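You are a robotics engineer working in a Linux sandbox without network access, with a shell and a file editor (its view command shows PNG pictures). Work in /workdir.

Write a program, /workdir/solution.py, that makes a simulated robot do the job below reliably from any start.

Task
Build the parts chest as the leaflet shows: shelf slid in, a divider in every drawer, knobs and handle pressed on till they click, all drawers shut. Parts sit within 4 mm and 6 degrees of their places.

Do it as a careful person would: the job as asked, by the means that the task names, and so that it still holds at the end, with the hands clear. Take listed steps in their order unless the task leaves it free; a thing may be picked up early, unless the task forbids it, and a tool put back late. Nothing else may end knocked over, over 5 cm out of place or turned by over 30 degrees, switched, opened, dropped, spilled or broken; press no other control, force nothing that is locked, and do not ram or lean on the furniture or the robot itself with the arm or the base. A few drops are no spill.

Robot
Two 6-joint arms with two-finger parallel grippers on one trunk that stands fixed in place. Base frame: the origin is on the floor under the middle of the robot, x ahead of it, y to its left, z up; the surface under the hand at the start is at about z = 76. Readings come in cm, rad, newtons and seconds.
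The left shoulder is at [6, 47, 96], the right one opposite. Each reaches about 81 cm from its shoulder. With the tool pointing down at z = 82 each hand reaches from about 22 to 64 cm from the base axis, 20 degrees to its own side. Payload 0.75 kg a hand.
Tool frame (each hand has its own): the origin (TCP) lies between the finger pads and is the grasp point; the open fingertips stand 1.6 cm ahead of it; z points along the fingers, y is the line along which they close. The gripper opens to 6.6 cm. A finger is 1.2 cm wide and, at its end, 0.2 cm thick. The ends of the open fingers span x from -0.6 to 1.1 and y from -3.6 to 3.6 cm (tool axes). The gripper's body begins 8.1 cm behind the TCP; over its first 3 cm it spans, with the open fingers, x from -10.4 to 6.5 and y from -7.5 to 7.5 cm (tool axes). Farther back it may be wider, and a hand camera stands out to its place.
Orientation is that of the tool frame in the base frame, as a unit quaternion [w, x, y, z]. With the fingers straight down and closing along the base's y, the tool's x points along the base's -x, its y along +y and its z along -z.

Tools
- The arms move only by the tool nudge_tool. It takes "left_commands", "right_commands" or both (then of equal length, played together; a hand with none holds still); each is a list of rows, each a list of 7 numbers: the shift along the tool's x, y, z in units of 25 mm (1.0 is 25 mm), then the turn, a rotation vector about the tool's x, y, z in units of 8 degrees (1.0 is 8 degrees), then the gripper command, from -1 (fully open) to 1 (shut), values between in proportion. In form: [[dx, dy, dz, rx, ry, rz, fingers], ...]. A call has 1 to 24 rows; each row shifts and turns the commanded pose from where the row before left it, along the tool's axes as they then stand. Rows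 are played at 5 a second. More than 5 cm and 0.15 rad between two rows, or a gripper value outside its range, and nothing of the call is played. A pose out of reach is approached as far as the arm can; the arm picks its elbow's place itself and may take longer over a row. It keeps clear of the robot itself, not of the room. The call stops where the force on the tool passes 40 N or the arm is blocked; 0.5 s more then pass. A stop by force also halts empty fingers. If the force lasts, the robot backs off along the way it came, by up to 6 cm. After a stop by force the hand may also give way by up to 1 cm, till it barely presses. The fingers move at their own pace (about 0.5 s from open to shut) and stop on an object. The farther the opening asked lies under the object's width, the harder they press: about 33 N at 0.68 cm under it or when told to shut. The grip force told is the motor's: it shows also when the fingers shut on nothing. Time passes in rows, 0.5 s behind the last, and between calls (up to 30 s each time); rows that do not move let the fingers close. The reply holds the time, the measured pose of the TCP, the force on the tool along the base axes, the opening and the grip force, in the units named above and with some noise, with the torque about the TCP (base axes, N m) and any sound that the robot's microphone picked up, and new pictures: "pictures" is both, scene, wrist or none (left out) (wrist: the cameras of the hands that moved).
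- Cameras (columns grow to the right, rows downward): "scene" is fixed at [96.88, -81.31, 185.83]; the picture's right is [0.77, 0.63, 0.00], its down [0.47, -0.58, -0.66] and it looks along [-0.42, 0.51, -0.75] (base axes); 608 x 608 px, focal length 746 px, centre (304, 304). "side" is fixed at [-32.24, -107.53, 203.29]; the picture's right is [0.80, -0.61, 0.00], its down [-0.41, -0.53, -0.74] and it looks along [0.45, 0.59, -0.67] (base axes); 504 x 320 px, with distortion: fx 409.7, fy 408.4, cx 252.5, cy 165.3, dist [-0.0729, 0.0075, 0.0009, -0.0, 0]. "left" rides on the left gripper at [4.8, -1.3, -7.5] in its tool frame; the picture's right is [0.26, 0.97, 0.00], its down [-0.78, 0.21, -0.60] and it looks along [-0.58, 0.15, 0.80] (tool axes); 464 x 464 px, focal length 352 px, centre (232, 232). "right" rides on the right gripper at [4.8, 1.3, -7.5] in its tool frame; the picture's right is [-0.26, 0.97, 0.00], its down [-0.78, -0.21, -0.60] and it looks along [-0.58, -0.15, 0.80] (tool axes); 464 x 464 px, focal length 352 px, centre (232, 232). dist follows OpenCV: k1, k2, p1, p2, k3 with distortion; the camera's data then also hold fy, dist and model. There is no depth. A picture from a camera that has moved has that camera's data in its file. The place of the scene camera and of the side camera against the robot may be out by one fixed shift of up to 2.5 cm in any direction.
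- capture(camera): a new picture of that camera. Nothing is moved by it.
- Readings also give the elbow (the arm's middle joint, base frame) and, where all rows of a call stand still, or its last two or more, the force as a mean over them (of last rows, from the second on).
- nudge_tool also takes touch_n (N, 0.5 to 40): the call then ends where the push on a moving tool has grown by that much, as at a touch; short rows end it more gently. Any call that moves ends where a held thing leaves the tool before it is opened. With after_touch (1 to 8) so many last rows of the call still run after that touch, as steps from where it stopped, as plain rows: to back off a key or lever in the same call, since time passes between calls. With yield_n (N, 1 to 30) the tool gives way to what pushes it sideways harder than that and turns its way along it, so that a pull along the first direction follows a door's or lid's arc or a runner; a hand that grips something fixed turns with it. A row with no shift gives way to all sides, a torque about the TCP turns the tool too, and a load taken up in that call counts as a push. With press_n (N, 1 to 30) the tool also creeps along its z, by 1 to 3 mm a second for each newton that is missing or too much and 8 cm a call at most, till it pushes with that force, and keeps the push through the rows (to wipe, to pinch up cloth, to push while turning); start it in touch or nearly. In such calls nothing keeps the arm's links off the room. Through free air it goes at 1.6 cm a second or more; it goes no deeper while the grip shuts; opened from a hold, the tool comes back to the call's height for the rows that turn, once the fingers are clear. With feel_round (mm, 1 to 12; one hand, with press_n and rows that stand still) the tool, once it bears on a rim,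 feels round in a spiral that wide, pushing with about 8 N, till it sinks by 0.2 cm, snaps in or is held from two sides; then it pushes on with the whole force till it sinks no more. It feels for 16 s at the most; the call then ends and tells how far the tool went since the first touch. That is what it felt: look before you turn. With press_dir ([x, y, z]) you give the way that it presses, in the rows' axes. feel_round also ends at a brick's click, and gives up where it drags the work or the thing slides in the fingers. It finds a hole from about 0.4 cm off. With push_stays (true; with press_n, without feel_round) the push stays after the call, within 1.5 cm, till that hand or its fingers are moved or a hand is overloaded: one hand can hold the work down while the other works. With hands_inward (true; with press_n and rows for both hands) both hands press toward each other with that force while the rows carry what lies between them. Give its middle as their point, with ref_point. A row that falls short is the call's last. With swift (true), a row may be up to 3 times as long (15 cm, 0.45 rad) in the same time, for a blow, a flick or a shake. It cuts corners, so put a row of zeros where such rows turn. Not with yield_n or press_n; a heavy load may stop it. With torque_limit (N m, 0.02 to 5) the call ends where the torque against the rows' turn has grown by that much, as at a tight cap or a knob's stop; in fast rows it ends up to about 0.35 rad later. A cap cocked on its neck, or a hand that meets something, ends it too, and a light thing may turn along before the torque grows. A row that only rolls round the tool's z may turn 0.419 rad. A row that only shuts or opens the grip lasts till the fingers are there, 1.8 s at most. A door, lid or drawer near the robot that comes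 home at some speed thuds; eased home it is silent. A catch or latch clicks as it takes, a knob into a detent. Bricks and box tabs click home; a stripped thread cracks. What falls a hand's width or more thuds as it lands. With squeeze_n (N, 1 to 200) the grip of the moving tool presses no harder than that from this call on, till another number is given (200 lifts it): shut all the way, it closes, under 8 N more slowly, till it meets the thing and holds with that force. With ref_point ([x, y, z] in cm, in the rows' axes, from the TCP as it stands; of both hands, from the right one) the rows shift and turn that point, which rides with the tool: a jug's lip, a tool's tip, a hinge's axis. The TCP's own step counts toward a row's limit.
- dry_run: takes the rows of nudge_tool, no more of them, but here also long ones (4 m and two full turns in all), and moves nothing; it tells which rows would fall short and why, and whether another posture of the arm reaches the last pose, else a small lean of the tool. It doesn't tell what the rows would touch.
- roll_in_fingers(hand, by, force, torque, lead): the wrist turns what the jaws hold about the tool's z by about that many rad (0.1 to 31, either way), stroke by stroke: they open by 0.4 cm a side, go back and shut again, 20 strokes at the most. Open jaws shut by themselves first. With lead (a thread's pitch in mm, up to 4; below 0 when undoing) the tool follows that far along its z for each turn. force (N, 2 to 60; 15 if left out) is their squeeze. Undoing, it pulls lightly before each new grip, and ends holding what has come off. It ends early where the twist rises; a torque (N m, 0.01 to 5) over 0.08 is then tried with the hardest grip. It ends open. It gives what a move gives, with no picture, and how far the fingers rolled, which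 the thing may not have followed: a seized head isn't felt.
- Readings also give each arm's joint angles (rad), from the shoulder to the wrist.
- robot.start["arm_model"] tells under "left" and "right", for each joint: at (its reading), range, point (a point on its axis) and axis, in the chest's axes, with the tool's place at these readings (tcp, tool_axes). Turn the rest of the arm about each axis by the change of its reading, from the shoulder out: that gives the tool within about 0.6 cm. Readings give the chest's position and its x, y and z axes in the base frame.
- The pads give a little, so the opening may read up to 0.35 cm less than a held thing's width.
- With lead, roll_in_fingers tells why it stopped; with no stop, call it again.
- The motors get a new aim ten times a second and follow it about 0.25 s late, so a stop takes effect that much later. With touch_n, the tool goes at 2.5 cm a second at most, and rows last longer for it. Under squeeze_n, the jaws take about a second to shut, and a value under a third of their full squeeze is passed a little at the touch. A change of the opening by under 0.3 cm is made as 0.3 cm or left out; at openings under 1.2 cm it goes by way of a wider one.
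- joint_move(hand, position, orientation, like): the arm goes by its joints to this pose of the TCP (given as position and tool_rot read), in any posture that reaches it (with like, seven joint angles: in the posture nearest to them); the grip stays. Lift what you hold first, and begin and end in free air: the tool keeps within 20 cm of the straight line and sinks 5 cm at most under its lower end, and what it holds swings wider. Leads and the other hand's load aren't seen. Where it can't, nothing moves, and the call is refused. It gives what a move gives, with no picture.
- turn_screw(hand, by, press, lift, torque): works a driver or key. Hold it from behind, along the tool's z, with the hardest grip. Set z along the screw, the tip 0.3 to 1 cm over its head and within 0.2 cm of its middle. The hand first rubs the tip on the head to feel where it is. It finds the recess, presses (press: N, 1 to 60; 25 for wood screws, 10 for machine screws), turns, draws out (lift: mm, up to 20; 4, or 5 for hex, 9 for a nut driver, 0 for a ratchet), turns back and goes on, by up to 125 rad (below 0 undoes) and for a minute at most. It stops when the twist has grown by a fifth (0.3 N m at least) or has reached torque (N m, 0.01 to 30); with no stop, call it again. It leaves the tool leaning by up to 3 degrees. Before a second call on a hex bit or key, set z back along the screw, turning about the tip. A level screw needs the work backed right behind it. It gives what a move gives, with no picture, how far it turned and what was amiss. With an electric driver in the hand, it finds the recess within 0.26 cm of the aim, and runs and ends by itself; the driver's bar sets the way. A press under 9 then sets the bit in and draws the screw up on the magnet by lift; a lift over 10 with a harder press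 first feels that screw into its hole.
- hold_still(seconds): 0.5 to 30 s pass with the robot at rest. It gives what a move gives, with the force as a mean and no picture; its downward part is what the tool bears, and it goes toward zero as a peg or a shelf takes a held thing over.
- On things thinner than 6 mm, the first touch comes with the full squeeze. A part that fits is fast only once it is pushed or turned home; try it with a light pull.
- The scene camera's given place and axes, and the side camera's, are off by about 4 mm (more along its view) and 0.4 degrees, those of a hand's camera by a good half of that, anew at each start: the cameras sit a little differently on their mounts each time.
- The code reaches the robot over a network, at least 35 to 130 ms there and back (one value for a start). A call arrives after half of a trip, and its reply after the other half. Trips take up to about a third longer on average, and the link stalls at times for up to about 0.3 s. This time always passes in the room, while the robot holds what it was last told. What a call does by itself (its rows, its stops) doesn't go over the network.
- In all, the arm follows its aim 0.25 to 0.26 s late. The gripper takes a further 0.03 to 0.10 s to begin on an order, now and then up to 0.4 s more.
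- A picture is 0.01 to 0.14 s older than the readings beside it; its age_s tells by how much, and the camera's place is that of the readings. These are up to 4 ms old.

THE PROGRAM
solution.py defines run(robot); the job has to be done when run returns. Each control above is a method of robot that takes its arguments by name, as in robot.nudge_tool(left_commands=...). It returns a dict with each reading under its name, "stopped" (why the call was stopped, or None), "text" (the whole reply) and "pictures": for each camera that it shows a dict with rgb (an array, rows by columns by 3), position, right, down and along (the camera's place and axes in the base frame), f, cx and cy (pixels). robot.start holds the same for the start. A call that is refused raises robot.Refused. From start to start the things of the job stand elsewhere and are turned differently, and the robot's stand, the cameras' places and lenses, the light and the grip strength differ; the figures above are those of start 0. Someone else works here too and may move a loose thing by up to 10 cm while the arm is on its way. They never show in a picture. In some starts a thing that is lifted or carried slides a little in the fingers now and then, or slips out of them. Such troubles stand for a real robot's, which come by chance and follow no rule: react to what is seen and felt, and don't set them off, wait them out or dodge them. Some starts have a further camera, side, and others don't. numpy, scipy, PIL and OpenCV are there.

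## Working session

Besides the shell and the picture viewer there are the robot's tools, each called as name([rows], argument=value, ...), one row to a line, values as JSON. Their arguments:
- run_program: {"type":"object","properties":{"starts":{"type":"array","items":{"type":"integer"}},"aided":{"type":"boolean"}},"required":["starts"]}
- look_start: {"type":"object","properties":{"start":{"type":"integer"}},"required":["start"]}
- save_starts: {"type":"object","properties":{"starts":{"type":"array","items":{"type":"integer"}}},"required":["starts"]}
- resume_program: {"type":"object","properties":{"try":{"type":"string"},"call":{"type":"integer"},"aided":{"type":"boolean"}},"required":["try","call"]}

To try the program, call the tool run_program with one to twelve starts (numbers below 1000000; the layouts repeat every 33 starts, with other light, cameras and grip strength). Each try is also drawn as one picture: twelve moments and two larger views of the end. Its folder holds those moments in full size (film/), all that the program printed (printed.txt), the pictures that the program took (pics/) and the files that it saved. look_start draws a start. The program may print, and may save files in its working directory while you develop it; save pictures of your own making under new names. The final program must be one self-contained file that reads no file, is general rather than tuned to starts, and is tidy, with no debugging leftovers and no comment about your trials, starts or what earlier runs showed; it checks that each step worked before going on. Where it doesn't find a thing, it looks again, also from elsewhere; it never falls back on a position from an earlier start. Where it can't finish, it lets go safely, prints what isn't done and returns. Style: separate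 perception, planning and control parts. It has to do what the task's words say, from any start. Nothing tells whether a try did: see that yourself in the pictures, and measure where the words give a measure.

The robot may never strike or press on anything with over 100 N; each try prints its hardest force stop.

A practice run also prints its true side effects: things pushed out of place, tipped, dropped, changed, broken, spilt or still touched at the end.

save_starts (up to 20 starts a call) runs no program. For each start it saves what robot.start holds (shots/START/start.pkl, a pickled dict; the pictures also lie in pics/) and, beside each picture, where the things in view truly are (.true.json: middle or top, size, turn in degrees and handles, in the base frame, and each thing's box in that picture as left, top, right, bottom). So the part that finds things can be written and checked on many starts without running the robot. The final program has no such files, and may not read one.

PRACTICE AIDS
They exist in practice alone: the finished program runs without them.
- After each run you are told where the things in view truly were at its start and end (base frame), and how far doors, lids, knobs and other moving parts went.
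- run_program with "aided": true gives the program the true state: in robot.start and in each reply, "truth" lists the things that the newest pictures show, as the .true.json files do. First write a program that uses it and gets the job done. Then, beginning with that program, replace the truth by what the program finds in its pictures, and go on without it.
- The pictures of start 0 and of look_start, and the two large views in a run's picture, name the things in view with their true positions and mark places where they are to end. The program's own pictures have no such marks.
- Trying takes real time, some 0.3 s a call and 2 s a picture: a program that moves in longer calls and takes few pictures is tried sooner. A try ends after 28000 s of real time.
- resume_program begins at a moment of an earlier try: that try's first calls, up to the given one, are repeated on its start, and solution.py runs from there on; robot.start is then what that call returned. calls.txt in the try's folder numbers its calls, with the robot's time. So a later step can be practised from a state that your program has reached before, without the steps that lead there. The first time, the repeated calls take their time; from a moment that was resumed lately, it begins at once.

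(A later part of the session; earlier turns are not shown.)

run_program(starts=[214,225,229,198,199,200,201,202,203,204,205,206], aided=true)

```text
start 214: the program ran to its end; ended at 2085 s after 1415 calls; force stops 0; side effects: none; picture: runs/029_start214/film.png
truly, at the start (base frame, cm): chest case middle [55.6, 2.2, 81.3], turned -103.0 degrees; ribbed shelf middle [72.1, -19.8, 77.9], turned 174.0 degrees; small steel drawer middle [43.2, 41.4, 77.8], turned -72.0 degrees; drawer divider middle [54.8, -13.8, 78.4], turned -95.0 degrees; small steel drawer middle [45.9, 32.7, 77.8], turned -89.0 degrees; drawer divider middle [54.5, -17.0, 78.4], turned -95.0 degrees; small steel drawer middle [46.2, 23.4, 77.8], turned -88.0 degrees; drawer divider middle [54.2, -20.1, 78.4], turned -95.0 degrees; small steel drawer middle [67.4, 43.4, 77.8], turned -92.0 degrees; drawer divider middle [53.9, -23.3, 78.4], turned -95.0 degrees; small steel drawer middle [57.2, 35.0, 77.8], turned -100.0 degrees; drawer divider middle [53.6, -26.5, 78.4], turned -95.0 degrees; small steel drawer middle [57.4, 19.4, 77.8], turned -96.0 degrees; drawer divider middle [53.3, -29.7, 78.4], turned -95.0 degrees; red knob middle [56.4, -40.1, 76.8], turned -102.0 degrees; red knob middle [45.7, 1.6, 76.9], turned -56.0 degrees
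truly, at the end (base frame, cm): chest case middle [52.2, 6.4, 81.3], turned -90.0 degrees; ribbed shelf middle [52.2, 6.3, 82.2], turned 90.0 degrees; small steel drawer middle [52.2, 12.0, 79.2], turned -90.0 degrees; drawer divider middle [52.5, 6.3, 79.2], turned 0.0 degrees; small steel drawer middle [52.2, 0.8, 83.5], turned -90.0 degrees; drawer divider middle [52.5, 12.0, 79.2], turned 0.0 degrees; small steel drawer middle [52.2, 6.4, 83.5], turned -90.0 degrees; drawer divider middle [52.6, 12.0, 83.5], turned 0.0 degrees; small steel drawer middle [52.2, 6.3, 79.2], turned -90.0 degrees; drawer divider middle [52.5, 0.7, 83.5], turned -1.0 degrees; small steel drawer middle [52.2, 11.9, 83.5], turned -90.0 degrees; drawer divider middle [52.4, 0.7, 79.2], turned 0.0 degrees; small steel drawer middle [52.2, 0.8, 79.2], turned -90.0 degrees; drawer divider middle [52.5, 6.3, 83.5], turned 179.0 degrees; red knob middle [47.6, 0.8, 79.2], turned -90.0 degrees; red knob middle [47.6, 6.3, 79.2], turned -90.0 degrees
1415 calls 0 failures; left 0

start 225: the program ran to its end; ended at 2296 s after 1586 calls; force stops 0; side effects: none; picture: runs/029_start225/film.png
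truly, at the start (base frame, cm): chest case middle [52.7, -6.8, 81.3], turned -94.0 degrees; ribbed shelf middle [68.4, -29.1, 77.9], turned -97.0 degrees; small steel drawer middle [46.8, 34.8, 77.8], turned -89.0 degrees; drawer divider middle [52.5, -20.6, 78.4], turned -96.0 degrees; small steel drawer middle [47.8, 26.2, 77.8], turned -81.0 degrees; drawer divider middle [52.2, -23.8, 78.4], turned -96.0 degrees; small steel drawer middle [41.5, 17.1, 77.8], turned -79.0 degrees; drawer divider middle [51.9, -26.9, 78.4], turned -96.0 degrees; small steel drawer middle [64.3, 37.8, 77.8], turned -55.0 degrees; drawer divider middle [51.5, -30.1, 78.4], turned -96.0 degrees; small steel drawer middle [59.8, 26.5, 77.8], turned -91.0 degrees; drawer divider middle [51.2, -33.3, 78.4], turned -96.0 degrees; small steel drawer middle [59.0, 14.8, 77.8], turned -67.0 degrees; drawer divider middle [50.9, -36.5, 78.4], turned -96.0 degrees; red knob middle [37.6, -33.5, 76.8], turned 148.0 degrees; red knob middle [41.7, -43.5, 76.9], turned -123.0 degrees
truly, at the end (base frame, cm): chest case middle [52.8, -11.9, 81.3], turned -150.0 degrees; ribbed shelf middle [52.8, -12.0, 82.2], turned -150.0 degrees; small steel drawer middle [52.8, -11.9, 79.2], turned -150.0 degrees; drawer divider middle [52.9, -12.3, 83.5], turned 120.0 degrees; small steel drawer middle [48.0, -14.7, 83.5], turned -150.0 degrees; drawer divider middle [57.8, -9.3, 79.2], turned 120.0 degrees; small steel drawer middle [57.7, -9.2, 83.5], turned -150.0 degrees; drawer divider middle [48.2, -14.9, 79.2], turned 119.0 degrees; small steel drawer middle [57.7, -9.1, 79.2], turned -150.0 degrees; drawer divider middle [52.9, -12.2, 79.2], turned 120.0 degrees; small steel drawer middle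 [48.0, -14.7, 79.2], turned -151.0 degrees; small steel drawer middle [52.7, -12.0, 83.5], turned -150.0 degrees; drawer divider middle [57.8, -9.5, 83.5], turned 120.0 degrees; red knob middle [50.5, -7.9, 79.2], turned 30.0 degrees; red knob middle [45.7, -10.7, 83.5], turned 30.0 degrees; red knob middle [50.4, -8.0, 83.5], turned 30.0 degrees
1586 calls 1 failures; left 0

start 229: the program ran to its end; ended at 3839 s after 2536 calls; force stops 0; side effects: none; picture: runs/029_start229/film.png
truly, at the start (base frame, cm): chest case middle [59.3, 9.5, 81.3], turned -91.0 degrees; ribbed shelf middle [61.2, -23.6, 78.3], turned -88.0 degrees; small steel drawer middle [44.9, 42.1, 77.8], turned -129.0 degrees; drawer divider middle [52.2, -15.5, 78.4], turned -90.0 degrees; small steel drawer middle [46.4, 32.4, 77.8], turned -90.0 degrees; drawer divider middle [52.2, -18.7, 78.4], turned -90.0 degrees; small steel drawer middle [43.6, 21.8, 77.8], turned -64.0 degrees; drawer divider middle [52.2, -21.9, 78.4], turned -90.0 degrees; small steel drawer middle [58.2, 42.7, 77.8], turned -104.0 degrees; drawer divider middle [52.2, -25.1, 78.4], turned -90.0 degrees; small steel drawer middle [59.7, 30.3, 77.8], turned -98.0 degrees; drawer divider middle [52.2, -28.3, 78.4], turned -90.0 degrees; small steel drawer middle [58.4, 22.9, 77.8], turned -90.0 degrees; drawer divider middle [52.2, -31.5, 78.4], turned -90.0 degrees; red knob middle [61.4, -41.2, 76.9], turned 14.0 degrees; red knob middle [43.7, -3.5, 76.8], turned -92.0 degrees
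truly, at the end (base frame, cm): chest case middle [58.7, 4.1, 81.3], turned -58.0 degrees; ribbed shelf middle [58.8, 4.0, 82.2], turned -58.0 degrees; small steel drawer middle [43.6, 42.1, 77.8], turned 30.0 degrees; drawer divider middle [40.3, -3.7, 79.7], turned 91.0 degrees; small steel drawer middle [43.8, 30.1, 77.8], turned 121.0 degrees; drawer divider middle [57.8, 38.5, 77.8], turned 90.0 degrees; small steel drawer middle [43.8, 18.2, 77.8], turned 121.0 degrees; drawer divider middle [43.4, 42.4, 77.8], turned -60.0 degrees; small steel drawer middle [57.8, 38.2, 77.8], turned 0.0 degrees; drawer divider middle [53.8, 24.4, 77.8], turned -120.0 degrees; small steel drawer middle [53.7, 24.1, 77.8], turned -30.0 degrees; drawer divider middle [43.6, 30.0, 77.8], turned 31.0 degrees; small steel drawer middle [40.5, -5.8, 77.8], turned -179.0 degrees; drawer divider middle [43.6, 18.0, 77.8], turned 31.0 degrees; red knob middle [61.4, -41.2, 76.9], turned 14.0 degrees; red knob middle [37.8, -17.7, 76.8], turned 105.0 degrees
2536 calls 14 failures; left 15

start 198: the program ran to its end; ended at 2639 s after 1837 calls; force stops 0; side effects: none; picture: runs/029_start198/film.png
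truly, at the start (base frame, cm): chest case middle [54.0, 7.9, 81.3], turned -122.0 degrees; ribbed shelf middle [72.1, -24.6, 77.7], turned 81.0 degrees; small steel drawer middle [44.5, 43.1, 77.8], turned -90.0 degrees; drawer divider middle [54.4, -15.5, 78.4], turned -97.0 degrees; small steel drawer middle [47.0, 35.2, 77.8], turned -96.0 degrees; drawer divider middle [54.0, -18.6, 78.4], turned -97.0 degrees; small steel drawer middle [45.0, 25.9, 77.8], turned -94.0 degrees; drawer divider middle [53.6, -21.8, 78.4], turned -97.0 degrees; small steel drawer middle [59.2, 39.7, 77.8], turned -97.0 degrees; drawer divider middle [53.2, -25.0, 78.4], turned -97.0 degrees; small steel drawer middle [59.7, 31.9, 77.8], turned -91.0 degrees; drawer divider middle [52.8, -28.2, 78.4], turned -97.0 degrees; small steel drawer middle [57.7, 23.5, 77.8], turned -71.0 degrees; drawer divider middle [52.5, -31.3, 78.4], turned -97.0 degrees; red knob middle [41.9, -8.2, 76.8], turned 175.0 degrees; red knob middle [38.8, -17.5, 76.9], turned -167.0 degrees
truly, at the end (base frame, cm): chest case middle [52.6, 12.7, 81.3], turned -77.0 degrees; ribbed shelf middle [52.7, 12.7, 82.2], turned 103.0 degrees; small steel drawer middle [51.4, 18.3, 79.2], turned -77.0 degrees; drawer divider middle [51.7, 18.3, 83.5], turned 13.0 degrees; small steel drawer middle [52.7, 12.6, 83.5], turned -77.0 degrees; drawer divider middle [54.2, 7.4, 83.5], turned 12.0 degrees; small steel drawer middle [52.6, 12.8, 79.2], turned -77.0 degrees; drawer divider middle [54.2, 7.2, 79.2], turned 13.0 degrees; small steel drawer middle [53.9, 7.3, 83.5], turned -77.0 degrees; drawer divider middle [51.7, 18.4, 79.2], turned -167.0 degrees; small steel drawer middle [54.0, 7.2, 79.2],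 turned -77.0 degrees; drawer divider middle [53.0, 12.7, 83.5], turned -167.0 degrees; small steel drawer middle [51.4, 18.3, 83.5], turned -77.0 degrees; drawer divider middle [52.9, 12.8, 79.2], turned -167.0 degrees; red knob middle [47.0, 17.2, 83.5], turned -77.0 degrees; red knob middle [49.4, 6.3, 83.5], turned -77.0 degrees
1837 calls 0 failures; left 0

start 199: the program ran to its end; ended at 3465 s after 2169 calls; force stops 0; side effects: none; picture: runs/029_start199/film.png
truly, at the start (base frame, cm): chest case middle [57.3, -12.3, 81.3], turned -99.0 degrees; ribbed shelf middle [62.7, -42.6, 78.3], turned -92.0 degrees; small steel drawer middle [42.6, 19.8, 77.8], turned -96.0 degrees; drawer divider middle [53.0, -38.3, 78.4], turned -89.0 degrees; small steel drawer middle [43.7, 12.1, 77.8], turned -89.0 degrees; drawer divider middle [53.0, -41.5, 78.4], turned -89.0 degrees; small steel drawer middle [47.4, 3.2, 77.8], turned -74.0 degrees; drawer divider middle [53.1, -44.7, 78.4], turned -89.0 degrees; small steel drawer middle [56.8, 21.9, 77.8], turned -82.0 degrees; drawer divider middle [53.1, -47.9, 78.4], turned -89.0 degrees; small steel drawer middle [58.5, 12.3, 77.8], turned -88.0 degrees; drawer divider middle [53.2, -51.1, 78.4], turned -89.0 degrees; small steel drawer middle [59.2, 4.1, 77.8], turned -96.0 degrees; drawer divider middle [53.2, -54.3, 78.4], turned -89.0 degrees; red knob middle [48.4, -30.9, 76.8], turned -85.0 degrees; red knob middle [48.4, -21.3, 76.8], turned 179.0 degrees
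truly, at the end (base frame, cm): chest case middle [49.8, 6.4, 81.3], turned -76.0 degrees; ribbed shelf middle [49.8, 6.3, 82.2], turned -76.0 degrees; small steel drawer middle [48.5, 11.8, 79.2], turned -76.0 degrees; drawer divider middle [50.3, 6.4, 79.2], turned 14.0 degrees; small steel drawer middle [51.1, 0.9, 83.5], turned -76.0 degrees; drawer divider middle [48.7, 11.7, 83.5], turned 14.0 degrees; small steel drawer middle [51.2, 1.1, 79.2], turned -76.0 degrees; drawer divider middle [51.5, 1.2, 79.2], turned 14.0 degrees; small steel drawer middle [49.7, 6.4, 83.5], turned -76.0 degrees; drawer divider middle [51.4, 1.0, 83.5], turned -166.0 degrees; small steel drawer middle [49.9, 6.3, 79.2], turned -76.0 degrees; drawer divider middle [48.8, 11.9, 79.2], turned 14.0 degrees; small steel drawer middle [48.4, 11.7, 83.5], turned -76.0 degrees; drawer divider middle [50.1, 6.5, 83.5], turned 14.0 degrees; red knob middle [46.7, 0.0, 79.2], turned -76.0 degrees; red knob middle [46.6, -0.1, 83.5], turned -76.0 degrees
2169 calls 5 failures; left 0

start 200: the program ran to its end; ended at 2748 s after 1728 calls; force stops 0; side effects: none; picture: runs/029_start200/film.png
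truly, at the start (base frame, cm): chest case middle [58.9, -3.3, 81.3], turned -88.0 degrees; ribbed shelf middle [69.6, -34.3, 78.0], turned -153.0 degrees; small steel drawer middle [41.8, 31.2, 77.8], turned -77.0 degrees; drawer divider middle [52.4, -27.6, 78.4], turned -89.0 degrees; small steel drawer middle [47.7, 22.8, 77.8], turned -96.0 degrees; drawer divider middle [52.5, -30.8, 78.4], turned -89.0 degrees; small steel drawer middle [47.8, 11.3, 77.8], turned -91.0 degrees; drawer divider middle [52.5, -34.0, 78.4], turned -89.0 degrees; small steel drawer middle [54.7, 34.6, 77.8], turned -91.0 degrees; drawer divider middle [52.5, -37.2, 78.4], turned -89.0 degrees; small steel drawer middle [60.5, 23.4, 77.8], turned -84.0 degrees; drawer divider middle [52.6, -40.4, 78.4], turned -89.0 degrees; small steel drawer middle [61.6, 10.2, 77.8], turned -88.0 degrees; drawer divider middle [52.6, -43.6, 78.4], turned -89.0 degrees; red knob middle [46.0, -55.5, 76.8], turned 151.0 degrees; red knob middle [65.1, -21.9, 76.9], turned 61.0 degrees
truly, at the end (base frame, cm): chest case middle [54.9, -10.5, 81.8], turned -158.0 degrees; ribbed shelf middle [54.9, -10.5, 82.7], turned -158.0 degrees; small steel drawer middle [54.9, -10.5, 79.6], turned -158.0 degrees; drawer divider middle [55.1, 21.0, 77.8], turned -74.0 degrees; small steel drawer middle [44.0, 19.9, 77.8], turned 118.0 degrees; drawer divider middle [41.6, 29.7, 77.8], turned -149.0 degrees; small steel drawer middle [49.7, -12.7, 79.9], turned -158.0 degrees; drawer divider middle [55.0, -10.8, 79.6], turned -68.0 degrees; small steel drawer middle [62.2, 28.0, 77.8], turned -149.0 degrees; drawer divider middle [62.4, 27.7, 77.8], turned -59.0 degrees; small steel drawer middle [41.9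, 29.9, 77.8], turned 120.0 degrees; drawer divider middle [43.8, 19.7, 77.8], turned -152.0 degrees; small steel drawer middle [55.0, 21.3, 77.8], turned -165.0 degrees; drawer divider middle [49.8, -12.9, 79.9], turned -68.0 degrees; red knob middle [48.1, 22.1, 77.8], turned -62.0 degrees; red knob middle [47.9, -8.4, 79.9], turned 22.0 degrees
1728 calls 12 failures; left 6

start 201: the program ran to its end; ended at 2856 s after 1705 calls; force stops 0; side effects: none; picture: runs/029_start201/film.png
truly, at the start (base frame, cm): chest case middle [59.6, 5.7, 81.3], turned 87.0 degrees; ribbed shelf middle [63.0, -25.2, 78.3], turned -91.0 degrees; small steel drawer middle [44.0, 43.6, 77.8], turned -93.0 degrees; drawer divider middle [50.6, -10.7, 78.4], turned -84.0 degrees; small steel drawer middle [42.2, 30.4, 77.8], turned -91.0 degrees; drawer divider middle [50.9, -13.9, 78.4], turned -84.0 degrees; small steel drawer middle [46.2, 22.9, 77.8], turned -90.0 degrees; drawer divider middle [51.2, -17.1, 78.4], turned -84.0 degrees; small steel drawer middle [66.7, 41.5, 77.8], turned -115.0 degrees; drawer divider middle [51.6, -20.3, 78.4], turned -84.0 degrees; small steel drawer middle [52.5, 34.2, 77.8], turned -87.0 degrees; drawer divider middle [51.9, -23.5, 78.4], turned -84.0 degrees; small steel drawer middle [60.5, 22.8, 77.8], turned -91.0 degrees; drawer divider middle [52.2, -26.6, 78.4], turned -84.0 degrees; red knob middle [62.7, -10.0, 76.8], turned -76.0 degrees; red knob middle [70.5, -30.4, 76.8], turned -177.0 degrees
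truly, at the end (base frame, cm): chest case middle [54.6, 8.3, 81.3], turned -91.0 degrees; ribbed shelf middle [54.7, 8.3, 82.2], turned -91.0 degrees; small steel drawer middle [54.6, 2.8, 83.5], turned -91.0 degrees; drawer divider middle [54.9, 2.9, 83.5], turned 180.0 degrees; small steel drawer middle [54.7, 8.2, 83.5], turned -91.0 degrees; drawer divider middle [55.0, 8.2, 83.5], turned 180.0 degrees; small steel drawer middle [54.7, 14.0, 83.5], turned -90.0 degrees; drawer divider middle [55.0, 14.0, 83.5], turned 179.0 degrees; small steel drawer middle [54.7, 14.0, 79.2], turned -91.0 degrees; drawer divider middle [55.0, 8.4, 79.2], turned -1.0 degrees; small steel drawer middle [54.6, 2.6, 79.2], turned -91.0 degrees; drawer divider middle [55.1, 14.1, 79.2], turned 0.0 degrees; small steel drawer middle [54.6, 8.4, 79.2], turned -91.0 degrees; drawer divider middle [54.9, 2.6, 79.2], turned -1.0 degrees; red knob middle [50.0, 8.3, 83.5], turned -91.0 degrees; red knob middle [50.1, 14.1, 79.2], turned 89.0 degrees
1705 calls 3 failures; left 0

start 202: the program ran to its end; ended at 2678 s after 1614 calls; force stops 0; side effects: none; picture: runs/029_start202/film.png
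truly, at the start (base frame, cm): chest case middle [58.0, 8.3, 81.3], turned -93.0 degrees; ribbed shelf middle [68.7, -25.1, 77.9], turned 91.0 degrees; small steel drawer middle [45.0, 43.2, 77.8], turned -83.0 degrees; drawer divider middle [52.2, -16.2, 78.4], turned -97.0 degrees; small steel drawer middle [41.6, 32.0, 77.8], turned -90.0 degrees; drawer divider middle [51.8, -19.4, 78.4], turned -97.0 degrees; small steel drawer middle [42.5, 22.5, 77.8], turned -68.0 degrees; drawer divider middle [51.4, -22.6, 78.4], turned -97.0 degrees; small steel drawer middle [65.5, 43.7, 77.8], turned -67.0 degrees; drawer divider middle [51.0, -25.7, 78.4], turned -97.0 degrees; small steel drawer middle [57.3, 32.4, 77.8], turned -80.0 degrees; drawer divider middle [50.6, -28.9, 78.4], turned -97.0 degrees; small steel drawer middle [55.7, 23.7, 77.8], turned -80.0 degrees; drawer divider middle [50.2, -32.1, 78.4], turned -97.0 degrees; red knob middle [44.5, -7.9, 76.8], turned -130.0 degrees; red knob middle [39.3, -7.3, 76.9], turned 95.0 degrees
truly, at the end (base frame, cm): chest case middle [52.3, 5.6, 81.3], turned -90.0 degrees; ribbed shelf middle [52.2, 5.7, 82.2], turned 90.0 degrees; small steel drawer middle [52.3, -0.1, 79.2], turned -90.0 degrees; drawer divider middle [52.6, 0.2, 83.5], turned 0.0 degrees; small steel drawer middle [52.3, 11.3, 79.2], turned -90.0 degrees; drawer divider middle [52.6, -0.2, 79.2], turned 180.0 degrees; small steel drawer middle [52.2, 5.7, 79.2], turned -90.0 degrees; drawer divider middle [52.6, 5.6, 83.5], turned 0.0 degrees; small steel drawer middle [52.3, 0.2, 83.5], turned -90.0 degrees; drawer divider middle [52.5, 11.3, 83.5], turned 0.0 degrees; small steel drawer middle [52.3, 5.6, 83.5], turned -90.0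 degrees; drawer divider middle [52.5, 5.7, 79.2], turned 0.0 degrees; small steel drawer middle [52.2, 11.3, 83.5], turned -90.0 degrees; drawer divider middle [52.5, 11.3, 79.2], turned 0.0 degrees; red knob middle [47.7, 11.3, 79.2], turned -90.0 degrees; red knob middle [47.6, 11.2, 83.5], turned -90.0 degrees
1614 calls 2 failures; left 0

start 203: the program ran to its end; ended at 3500 s after 1926 calls; force stops 0; side effects: none; picture: runs/029_start203/film.png
truly, at the start (base frame, cm): chest case middle [54.6, -6.0, 81.3], turned -91.0 degrees; ribbed shelf middle [69.1, -32.5, 77.9], turned 59.0 degrees; small steel drawer middle [41.6, 28.9, 77.8], turned -92.0 degrees; drawer divider middle [52.3, -25.1, 78.4], turned -90.0 degrees; small steel drawer middle [47.6, 21.2, 77.8], turned -82.0 degrees; drawer divider middle [52.3, -28.3, 78.4], turned -90.0 degrees; small steel drawer middle [48.0, 13.4, 77.8], turned -84.0 degrees; drawer divider middle [52.3, -31.5, 78.4], turned -90.0 degrees; small steel drawer middle [62.5, 30.8, 77.8], turned -93.0 degrees; drawer divider middle [52.4, -34.7, 78.4], turned -90.0 degrees; small steel drawer middle [58.4, 21.4, 77.8], turned -92.0 degrees; drawer divider middle [52.4, -37.9, 78.4], turned -90.0 degrees; small steel drawer middle [59.3, 11.0, 77.8], turned -80.0 degrees; drawer divider middle [52.4, -41.1, 78.4], turned -90.0 degrees; red knob middle [51.1, 7.7, 76.9], turned 102.0 degrees; red knob middle [69.8, -48.9, 76.8], turned 134.0 degrees
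truly, at the end (base frame, cm): chest case middle [55.7, -5.0, 81.3], turned -121.0 degrees; ribbed shelf middle [55.7, -5.0, 82.2], turned 59.0 degrees; small steel drawer middle [52.7, -9.7, 79.2], turned -122.0 degrees; drawer divider middle [58.9, -0.5, 79.2], turned -31.0 degrees; small steel drawer middle [55.8, -5.0, 79.2], turned -121.0 degrees; drawer divider middle [53.0, -9.9, 79.2], turned -32.0 degrees; small steel drawer middle [58.6, -0.3, 83.5], turned -121.0 degrees; drawer divider middle [56.0, -5.3, 83.5], turned -31.0 degrees; small steel drawer middle [52.8, -9.7, 83.5], turned -122.0 degrees; drawer divider middle [53.1, -9.9, 83.5], turned -32.0 degrees; small steel drawer middle [55.7, -5.1, 83.5], turned -121.0 degrees; drawer divider middle [58.8, -0.5, 83.5], turned -32.0 degrees; small steel drawer middle [58.6, -0.3, 79.2], turned -121.0 degrees; drawer divider middle [56.0, -5.1, 79.2], turned -31.0 degrees; red knob middle [54.7, 2.1, 83.5], turned 59.0 degrees; red knob middle [48.9, -7.3, 83.5], turned 58.0 degrees
1926 calls 11 failures; left 2

start 204: the program ran to its end; ended at 2552 s after 1751 calls; force stops 0; side effects: none; picture: runs/029_start204/film.png
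truly, at the start (base frame, cm): chest case middle [54.9, -5.1, 81.3], turned 84.0 degrees; ribbed shelf middle [62.0, -48.3, 77.8], turned -91.0 degrees; small steel drawer middle [44.3, 31.4, 77.8], turned -86.0 degrees; drawer divider middle [50.9, -26.3, 78.4], turned -87.0 degrees; small steel drawer middle [44.8, 20.6, 77.8], turned -91.0 degrees; drawer divider middle [51.1, -29.5, 78.4], turned -87.0 degrees; small steel drawer middle [41.4, 8.6, 77.8], turned -100.0 degrees; drawer divider middle [51.2, -32.7, 78.4], turned -87.0 degrees; small steel drawer middle [70.6, 27.0, 77.8], turned -52.0 degrees; drawer divider middle [51.4, -35.9, 78.4], turned -87.0 degrees; small steel drawer middle [56.4, 25.3, 77.8], turned -67.0 degrees; drawer divider middle [51.5, -39.1, 78.4], turned -87.0 degrees; small steel drawer middle [58.3, 12.0, 77.8], turned -82.0 degrees; drawer divider middle [51.7, -42.3, 78.4], turned -87.0 degrees; red knob middle [44.7, -16.7, 76.8], turned -135.0 degrees; red knob middle [57.0, -17.1, 76.9], turned 95.0 degrees
truly, at the end (base frame, cm): chest case middle [52.8, 6.0, 81.3], turned -93.0 degrees; ribbed shelf middle [52.8, 5.9, 82.2], turned -93.0 degrees; small steel drawer middle [53.0, 11.5, 79.2], turned -92.0 degrees; drawer divider middle [53.1, 5.9, 79.2], turned -2.0 degrees; small steel drawer middle [53.1, 11.6, 83.5], turned -93.0 degrees; drawer divider middle [52.8, 0.3, 79.2], turned -3.0 degrees; small steel drawer middle [52.5, 0.4, 83.5], turned -93.0 degrees; drawer divider middle [53.4, 11.6, 83.5], turned -3.0 degrees; small steel drawer middle [52.8, 5.9, 79.2], turned -93.0 degrees; drawer divider middle [52.9, 0.4, 83.5], turned -3.0 degrees; small steel drawer middle [52.8, 5.9, 83.5], turned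 -93.0 degrees; drawer divider middle [53.3, 11.5, 79.2], turned -2.0 degrees; small steel drawer middle [52.5, 0.3, 79.2], turned -93.0 degrees; drawer divider middle [53.1, 5.8, 83.5], turned 178.0 degrees; red knob middle [47.9, 0.6, 79.2], turned 87.0 degrees; red knob middle [48.2, 6.1, 83.5], turned 87.0 degrees
1751 calls 0 failures; left 0

start 205: the program ran to its end; ended at 2286 s after 1410 calls; force stops 0; side effects: none; picture: runs/029_start205/film.png
truly, at the start (base frame, cm): chest case middle [59.5, -7.4, 81.3], turned -85.0 degrees; ribbed shelf middle [54.7, -55.7, 76.7], turned 161.0 degrees; small steel drawer middle [44.6, 27.8, 77.8], turned -89.0 degrees; drawer divider middle [53.3, -30.9, 78.4], turned -90.0 degrees; small steel drawer middle [42.8, 17.8, 77.8], turned -84.0 degrees; drawer divider middle [53.3, -34.1, 78.4], turned -90.0 degrees; small steel drawer middle [47.7, 8.7, 77.8], turned -86.0 degrees; drawer divider middle [53.2, -37.3, 78.4], turned -90.0 degrees; small steel drawer middle [58.1, 28.1, 77.8], turned -80.0 degrees; drawer divider middle [53.2, -40.5, 78.4], turned -90.0 degrees; small steel drawer middle [54.4, 18.0, 77.8], turned -109.0 degrees; drawer divider middle [53.2, -43.7, 78.4], turned -90.0 degrees; small steel drawer middle [58.8, 6.5, 77.8], turned -100.0 degrees; drawer divider middle [53.2, -46.9, 78.4], turned -90.0 degrees; red knob middle [57.5, -21.3, 76.8], turned -164.0 degrees; red knob middle [38.8, -1.7, 76.9], turned -155.0 degrees
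truly, at the end (base frame, cm): chest case middle [46.2, 6.2, 81.3], turned -67.0 degrees; ribbed shelf middle [46.3, 6.3, 82.2], turned 113.0 degrees; small steel drawer middle [46.3, 6.3, 79.2], turned -67.0 degrees; drawer divider middle [48.7, 1.4, 83.5], turned 23.0 degrees; small steel drawer middle [44.1, 11.5, 79.2], turned -67.0 degrees; drawer divider middle [46.5, 6.4, 83.5], turned 23.0 degrees; small steel drawer middle [44.1, 11.4, 83.5], turned -67.0 degrees; drawer divider middle [46.6, 6.4, 79.2], turned -157.0 degrees; small steel drawer middle [46.3, 6.3, 83.5], turned -67.0 degrees; drawer divider middle [48.7, 1.2, 79.2], turned 24.0 degrees; small steel drawer middle [48.5, 1.1, 79.2], turned -67.0 degrees; drawer divider middle [44.4, 11.5, 83.5], turned 23.0 degrees; small steel drawer middle [48.4, 1.2, 83.5], turned -67.0 degrees; drawer divider middle [44.3, 11.6, 79.2], turned 23.0 degrees; red knob middle [39.8, 9.7, 79.2], turned -67.0 degrees; red knob middle [42.0, 4.5, 79.2], turned -67.0 degrees
1410 calls 1 failures; left 0

start 206: the program ran to its end; ended at 2846 s after 1526 calls; force stops 0; side effects: none; picture: runs/029_start206/film.png
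truly, at the start (base frame, cm): chest case middle [56.9, -1.9, 81.3], turned 105.0 degrees; ribbed shelf middle [67.3, -23.1, 77.7], turned 19.0 degrees; small steel drawer middle [45.5, 42.0, 77.8], turned -73.0 degrees; drawer divider middle [50.1, -18.0, 78.4], turned -88.0 degrees; small steel drawer middle [42.0, 32.9, 77.8], turned -106.0 degrees; drawer divider middle [50.2, -21.2, 78.4], turned -88.0 degrees; small steel drawer middle [53.0, 13.9, 77.8], turned -68.0 degrees; drawer divider middle [50.3, -24.4, 78.4], turned -88.0 degrees; small steel drawer middle [62.5, 40.9, 77.8], turned -91.0 degrees; drawer divider middle [50.4, -27.6, 78.4], turned -88.0 degrees; small steel drawer middle [58.1, 32.3, 77.8], turned -86.0 degrees; drawer divider middle [50.5, -30.8, 78.4], turned -88.0 degrees; small steel drawer middle [54.2, 25.1, 77.8], turned -87.0 degrees; drawer divider middle [50.6, -34.0, 78.4], turned -88.0 degrees; red knob middle [39.6, -4.1, 76.8], turned 166.0 degrees; red knob middle [47.5, -2.3, 76.8], turned -167.0 degrees
truly, at the end (base frame, cm): chest case middle [56.7, 0.5, 81.3], turned -59.0 degrees; ribbed shelf middle [56.8, 0.4, 82.2], turned -59.0 degrees; small steel drawer middle [52.0, 22.2, 77.8], turned -30.0 degrees; drawer divider middle [43.6, 27.9, 77.8], turned 30.0 degrees; small steel drawer middle [43.8, 28.1, 77.8], turned 120.0 degrees; drawer divider middle [43.6, 54.8, 77.8], turned -90.0 degrees; small steel drawer middle [63.6, 46.5, 77.8], turned 120.0 degrees; drawer divider middle [63.3, 46.2, 77.8], turned 30.0 degrees; small steel drawer middle [51.4, 60.5, 77.8], turned 30.0 degrees; drawer divider middle [52.1, 22.4, 77.8], turned 60.0 degrees; small steel drawer middle [53.7, 42.5, 77.8],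 turned 0.0 degrees; drawer divider middle [51.3, 60.8, 77.8], turned 120.0 degrees; small steel drawer middle [43.7, 54.4, 77.8], turned 1.0 degrees; drawer divider middle [53.8, 42.7, 77.8], turned 90.0 degrees; red knob middle [67.6, 48.8, 77.8], turned -60.0 degrees; red knob middle [18.8, 4.1, 5.4], turned 24.0 degrees
1526 calls 8 failures; left 9
```

```bash
cd /workdir/dev; for s in 225 229 199 200 201 202 203 205 206; do echo "== $s"; grep FAILURE /workdir/runs/029_start$s/log.txt | sed 's/FAILURE //; s/ cpu.*//' | cut -c1-150; done; cat lg.sh
```

```text
== 225
[682] stopped in row 5 (left hand): the held thing left the tool; the commanded pose is now the measured one fit_knob>travel_and_look>travel>go>follow
== 229
[335] stopped in row 10 (left hand): the held thing left the tool; the commanded pose is now the measured one fit_divider>shift>carry>put>travel_and_l
[401] the drawer is not where it was fit_divider>shift>carry>put>measure 
[618] the divider does not go in fit_divider>enter>attempts 
[781] the divider does not go in fit_divider>enter>attempts 
[938] the divider does not go in fit_divider>enter>attempts 
[1097] the divider does not go in fit_divider>enter>attempts 
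[1285] the divider does not go in fit_divider>enter>attempts 
[1724] the divider does not go in fit_divider>enter>attempts 
[1913] the divider does not go in fit_divider>enter>attempts 
[2081] the divider does not go in fit_divider>enter>attempts 
[2221] the divider does not go in fit_divider>enter>attempts 
[2382] the divider does not go in fit_divider>enter>attempts 
[2445] out of reach fit_divider>enter>attempts>move>bear>run 
[2529] out of reach fit_divider>enter>attempts>move>bear>run 
== 199
[351] stopped in row 9 (left hand): the held thing left the tool; the commanded pose is now the measured one fit_divider>store_drawers>shift>carry>put
[414] stopped in row 9 (left hand): the held thing left the tool; the commanded pose is now the measured one fit_divider>store_drawers>shift>carry>put
[1100] the knob has slid too far back between the fingers fit_knob 
[1466] stopped in row 7 (left hand): the held thing left the tool; the commanded pose is now the measured one fit_drawer>slide_in>travel>go>follow>fol
[1669] the left hand cannot reach [59.1 -1.2 80.3] fit_drawer>slide_in>move>bear>rows_along>joints_for 
== 200
[305] stopped in row 11 (left hand): the held thing left the tool; the commanded pose is now the measured one fit_divider>store_drawers>shift>carry>pu
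[370] the drawer is not where it was fit_divider>shift>carry>take>close_on>measure 
[1413] the left hand cannot reach [58.6  1.1 80.3] fit_drawer>slide_in>move>bear>rows_along>joints_for 
[1540] the left hand cannot reach [60.6 -0.7 80.2] fit_drawer>slide_in>move>bear>rows_along>joints_for 
[1592] stopped in row 3 (right hand): the held thing left the tool; the commanded pose is now the measured one fit_drawer>open_up>shift>carry>put>trav
[1710] no clear path for the right hand fit_drawer>open_up>shift>shift>carry>put>travel_and_look>travel>go>plan_path>plan_path 
[1712] no clear path to put down the handle regroup>put_down 
[1714] no clear path to put down the handle regroup>put_down 
[1716] no clear path to put down the handle regroup>put_down 
[1718] no clear path to put down the handle regroup>put_down 
[1720] no clear path to put down the handle regroup>put_down 
[1722] no clear path to put down the handle regroup>put_down 
== 201
[166] the drawer has slid in the fingers fit_shelf>shift>shift>carry>take>check_hold 
[1321] the drawer has slid in the fingers fit_drawer>fetch>take>check_hold 
[1456] stopped in row 11 (left hand): the held thing left the tool; the commanded pose is now the measured one fit_drawer>slide_in>travel>go>follow>fo
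== 202
[159] the drawer is not where it was fit_divider>shift>carry>take>close_on>measure 
[1012] the knob has slid too far back between the fingers fit_knob 
== 203
[159] stopped in row 3 (left hand): the held thing left the tool; the commanded pose is now the measured one fit_divider>store_drawers>shift>carry>put
[523] the divider has moved fit_divider>take>close_on 
[1248] the drawer has slid in the fingers fit_drawer>fetch>take>check_hold 
[1373] the left hand cannot reach [57.6 -1.5 81.4] fit_drawer>slide_in>move>bear>rows_along>joints_for 
[1736] the handle does not go home push_home 
[1769] no handle is found fit_handle>loose 
[1800] no handle is found fit_handle>loose 
[1831] no handle is found fit_handle>loose 
[1862] no handle is found fit_handle>loose 
[1893] no handle is found fit_handle>loose 
[1924] no handle is found fit_handle>loose 
== 205
[917] the knob is not where it was fit_knob>shift>carry>take>close_on>measure 
== 206
[39] the drawer is not where it was fit_shelf>shift>shift>carry>take>close_on>measure 
[1281] stopped in row 7 (right hand): the held thing left the tool; the commanded pose is now the measured one fit_knob>shift>carry>put>travel_and_loo
[1315] no knob is found fit_knob>loose 
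[1362] the knob is not where it was fit_knob>shift>carry>take>close_on>measure 
[1413] no knob is found fit_knob>loose 
[1445] no knob is found fit_knob>loose 
[1476] no knob is found fit_knob>loose 
[1523] no knob is found fit_knob>loose 
#!/bin/bash
# lg.sh RUN [from to [level]]  level 0: steps, 1: +takes, 2: +details, 3: all
case ${4:-1} in
0) P='FAILURE\|NOPATH\|MAKE\|Trace\|Error';;
1) P='FAILURE\|NOPATH\|MAKE\|Trace\|Error\|TAKE\|PUT\|=====\|PUSH HOME\|peek';;
2) P='FAILURE\|NOPATH\|MAKE\|Trace\|Error\|TAKE\|PUT\|=====\|PUSH\|ENTERED\|seated\|measure\|hold \|found\|SLID\|DOWN\|closed\|FACING\|MEET';;
*) P='.';;
esac
cat /workdir/runs/$1/log.txt | awk -v a=${2:-0} -v b=${3:-99999} '{n=substr($1,2)+0; if(n>=a&&n<=b)print}' | grep "$P" | sed -E 's/(\.[0-9]{2})[0-9]+/\1/g;s/  */ /g;s/\[ /[/g;s/ \]/]/g;s/-?0\.( |\])/0\1/g;s/ None$//;s/===== /= /;s/^\[([0-9]+)\]/\1/' | cut -c1-${W:-140}
```

```bash
cd /workdir/dev; W=150 ./lg.sh 029_start229 325 640 2 | grep -v "confirm" | head -70; cat fv2.py; cat kv.py
```

```text
327 measure drawer [57.35 22.69 76.03 -0.29 0.04] [-0.02 -0.01 0.03 -0.01 -0.04 -0.03] 0.97 73
330 closed 5.09
333 hold drawer [0.05 -0.04 -0.04 -0.1 0.64 -0.65] 0.91 73 1
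333 PUT drawer [40.85 -6. 76. -90 0]
335 FAILURE stopped in row 10 (left hand): the held thing left the tool; the commanded pose is now the measured one fit_divider>shift>carry>put>travel
359 found drawer [47.35 14.11 77.91 -59.73 28.67] [0.26 1.9 -5.67 -1.69 29.17 3.92]
359 found handle [46.91 2.22 76.62 -172.14 93.5] [0.17 5.6 2.78 -0.29 0 0.02]
361 = setting a drawer upright cpu48 w470
361 TAKE drawer left [1. 0 1.4] 0 40 0.0 [47.35 14.11 77.91 -59.73 28.67]
365 measure drawer [47.32 14.18 78.04 -59.37 28.45] [-0.14 0 0.08 -0.04 -0.22 0.32] 0.93 52
367 measure drawer [47.3 14.18 78.02 -59.25 28.39] [0 -0.01 -0.02 0.11 -0.06 0.1] 1.0 54
372 closed 5.09
375 hold drawer [0.01 -0.02 0.03 -0.55 -0.02 -0.31] 0.87 61 5
375 PUT drawer [52.85 20 76. -90 0]
378 hold drawer [0.18 0.01 -0.4 0.48 -3.71 0.04] 0.92 56 4
382 measure drawer [53.02 19.93 76.08 -89.62 0.02] [-0.04 0.04 0.08 0.01 0.01 0.22] 0.95 38
382 = fitting a divider cpu49 w488
382 TAKE drawer left [-2.6 0 1.4] 0 25 0.0 [53.02 19.93 76. -89.62 0]
383 measure drawer [52.99 19.96 76.08 -89.6 0.3] [-0.03 -0.03 0.08 -0.04 -0.29 0.02] 0.98 72
388 measure drawer [53.01 19.97 76.07 -89.61 0.3] [-0.01 0.02 0.07 -0.09 -0.29 -0.01] 0.97 73
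390 closed 5.09
393 hold drawer [0.08 -0.03 0 -0.08 -0.27 -0.37] 0.95 73 1
393 PUT drawer [38.85 -6. 76. -90 0]
397 hold drawer [-0.12 0 0.54 0.82 -3.43 -0.97] 0.42 73 1
401 measure drawer [37.51 -6.68 76.27 -92.25 0.1] [0.71 -1.24 0.27 0.08 0.05 -2.01] 0.44 71
401 FAILURE the drawer is not where it was fit_divider>shift>carry>put>measure cpu52 w509
424 found drawer [38.27 1.93 76.92 -84.48 8.98] [-7.9 -0.51 0.92 8.03 4.03 5.48]
426 = setting a drawer upright cpu55 w564
426 TAKE drawer left [0.5 0 1.4] 0 20 0.0 [38.27 1.93 76.92 -84.48 8.98]
427 measure drawer [38.33 2.16 77.12 -85.17 11.17] [-0.24 0.1 0.17 2.21 0.4 -0.76] 0.84 43
430 measure drawer [38.4 2.24 77.08 -84.89 12.32] [-0.08 0.07 -0.05 1.41 -0.54 0.39] 0.82 40
436 closed 5.09
439 hold drawer [0.09 -0.02 0.01 0.87 0.7 0.56] 0.67 52 2
439 PUT drawer [54.85 20 76. -30 0]
442 hold drawer [0.08 -0.04 -0.12 0.07 -0.22 -0.07] 0.63 53 1
446 measure drawer [54.77 20.16 76.12 -30.27 0.06] [-0.07 0.11 0.12 -0.06 0 -0.52] 0.86 40
446 = fitting a divider cpu58 w583
446 TAKE drawer left [0.5 0 1.4] 0 20 0.0 [54.77 20.16 76. -30.27 0]
447 measure drawer [54.77 20.16 76.11 -30.26 0.11] [0 0 0.11 -0.11 0 0.01] 0.86 40
450 measure drawer [54.65 20.12 76.14 -29.25 0.06] [-0.08 -0.1 0.14 0.05 -0.04 1.] 0.85 40
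457 closed 5.09
460 hold drawer [0.1 -0.06 -0.03 -0.13 0.36 -0.05] 0.67 53 2
460 PUT drawer [38.85 -6. 76. -90 0]
463 hold drawer [-0.34 -0.01 -1.17 -0.07 1.91 -0.2] 0.71 45 4
467 measure drawer [39.14 -6.61 76.21 -90.39 0.04] [0.39 0.06 0.21 0.02 -0.03 -0.17] 0.89 38
467 TAKE divider right [0 0 2.1] -90 0 0.0 [50.76 -25.64 76.8 89.63 0]
469 measure divider [50.83 -25.56 76.77 89.5 0.12] [0.08 -0.07 -0.03 0.02 0.12 -0.12] 0.98 30
474 measure divider [50.83 -25.57 76.79 89.78 0.02] [-0.01 0 -0.01 0.02 0.01 0.27] 0.92 30
477 closed 0.09
480 hold divider [-0.03 -0.02 0.02 -0.5 0.21 0.28] 0.88 17 1
488 FACING [-1.2 -1.4]
497 ENTERED -0.06 of 1.3 [0.39 -0.43]
511 ENTERED -0.06 of 1.3 [0.46 -0.37]
530 ENTERED -0.08 of 1.3 [0.18 -0.2]
545 ENTERED -0.04 of 1.3 [0.56 -0.4]
558 ENTERED -0.06 of 1.3 [0.2 -0.3]
567 ENTERED -0.05 of 1.3 [0.16 -0.02]
580 ENTERED -0.05 of 1.3 [0.21 -0.39]
598 ENTERED -0.04 of 1.3 [0.35 -0.13]
617 ENTERED -0.04 of 1.3 [0.05 -0.24]
618 FAILURE the divider does not go in fit_divider>enter>attempts cpu76 w768
from lib import *
# fv2.py run cols size tag@calls ... : whole pictures
D,arms,V=load_run('/workdir/runs/'+sys.argv[1]); ims=[];lab=[];seen=set()
for a in sys.argv[4:]:
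    t,c=a.split('@'); C=list(eval('np.r_['+c+']'))
    for tag,k,pl in D['fits']:
        v=V[tag][k]
        if tag in t.split(',') and v.call in C and v.at not in seen:
            seen.add(v.at); pl=[(SHAPES[n],f) for n,f in pl]
            ims.append(cv2.resize(flip(draw(v,pl,1,.7)),(int(sys.argv[3]),)*2,interpolation=cv2.INTER_AREA)); lab.append(f'{tag}{v.call}{v.arm.side[0]}')
cv2.imwrite('/workdir/v/a.png',mont(ims,int(sys.argv[2]),lab))
from lib import *
# kv.py run cols size half sel(tag@calls) : crops about the (last) placed thing
D,arms,V=load_run('/workdir/runs/'+sys.argv[1]); ims=[];lab=[]
for a in sys.argv[5:]:
    t,c=a.split('@'); name=None
    if '/' in c: c,name=c.split('/')
    C=list(eval('np.r_['+c+']'))
    for tag,k,pl in D['fits']:
        v=V[tag][k]
        if tag in t.split(',') and v.call in C and (name is None or any(n==name for n,_ in pl)):
            pl=[(SHAPES[n],f) for n,f in pl]; s,F=[p for p in pl if p[0].name==name][-1] if name else pl[0]
            ims.append(crop(v,apply(F,s.middle),float(sys.argv[4]),int(sys.argv[3]),pl,.7,[q for q in pl if q[0].opaque])); lab.append(f'{tag}{v.call}{v.arm.side[0]}')
cv2.imwrite('/workdir/v/a.png',mont(ims,int(sys.argv[2]),lab))
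```

```bash
cd /workdir/dev; python3 fv2.py 029_start229 4 280 m,h@367,375,378,382,388,393,397,401,430,439,446,450,460,463,467 w@497
```

```text
(no output)
```

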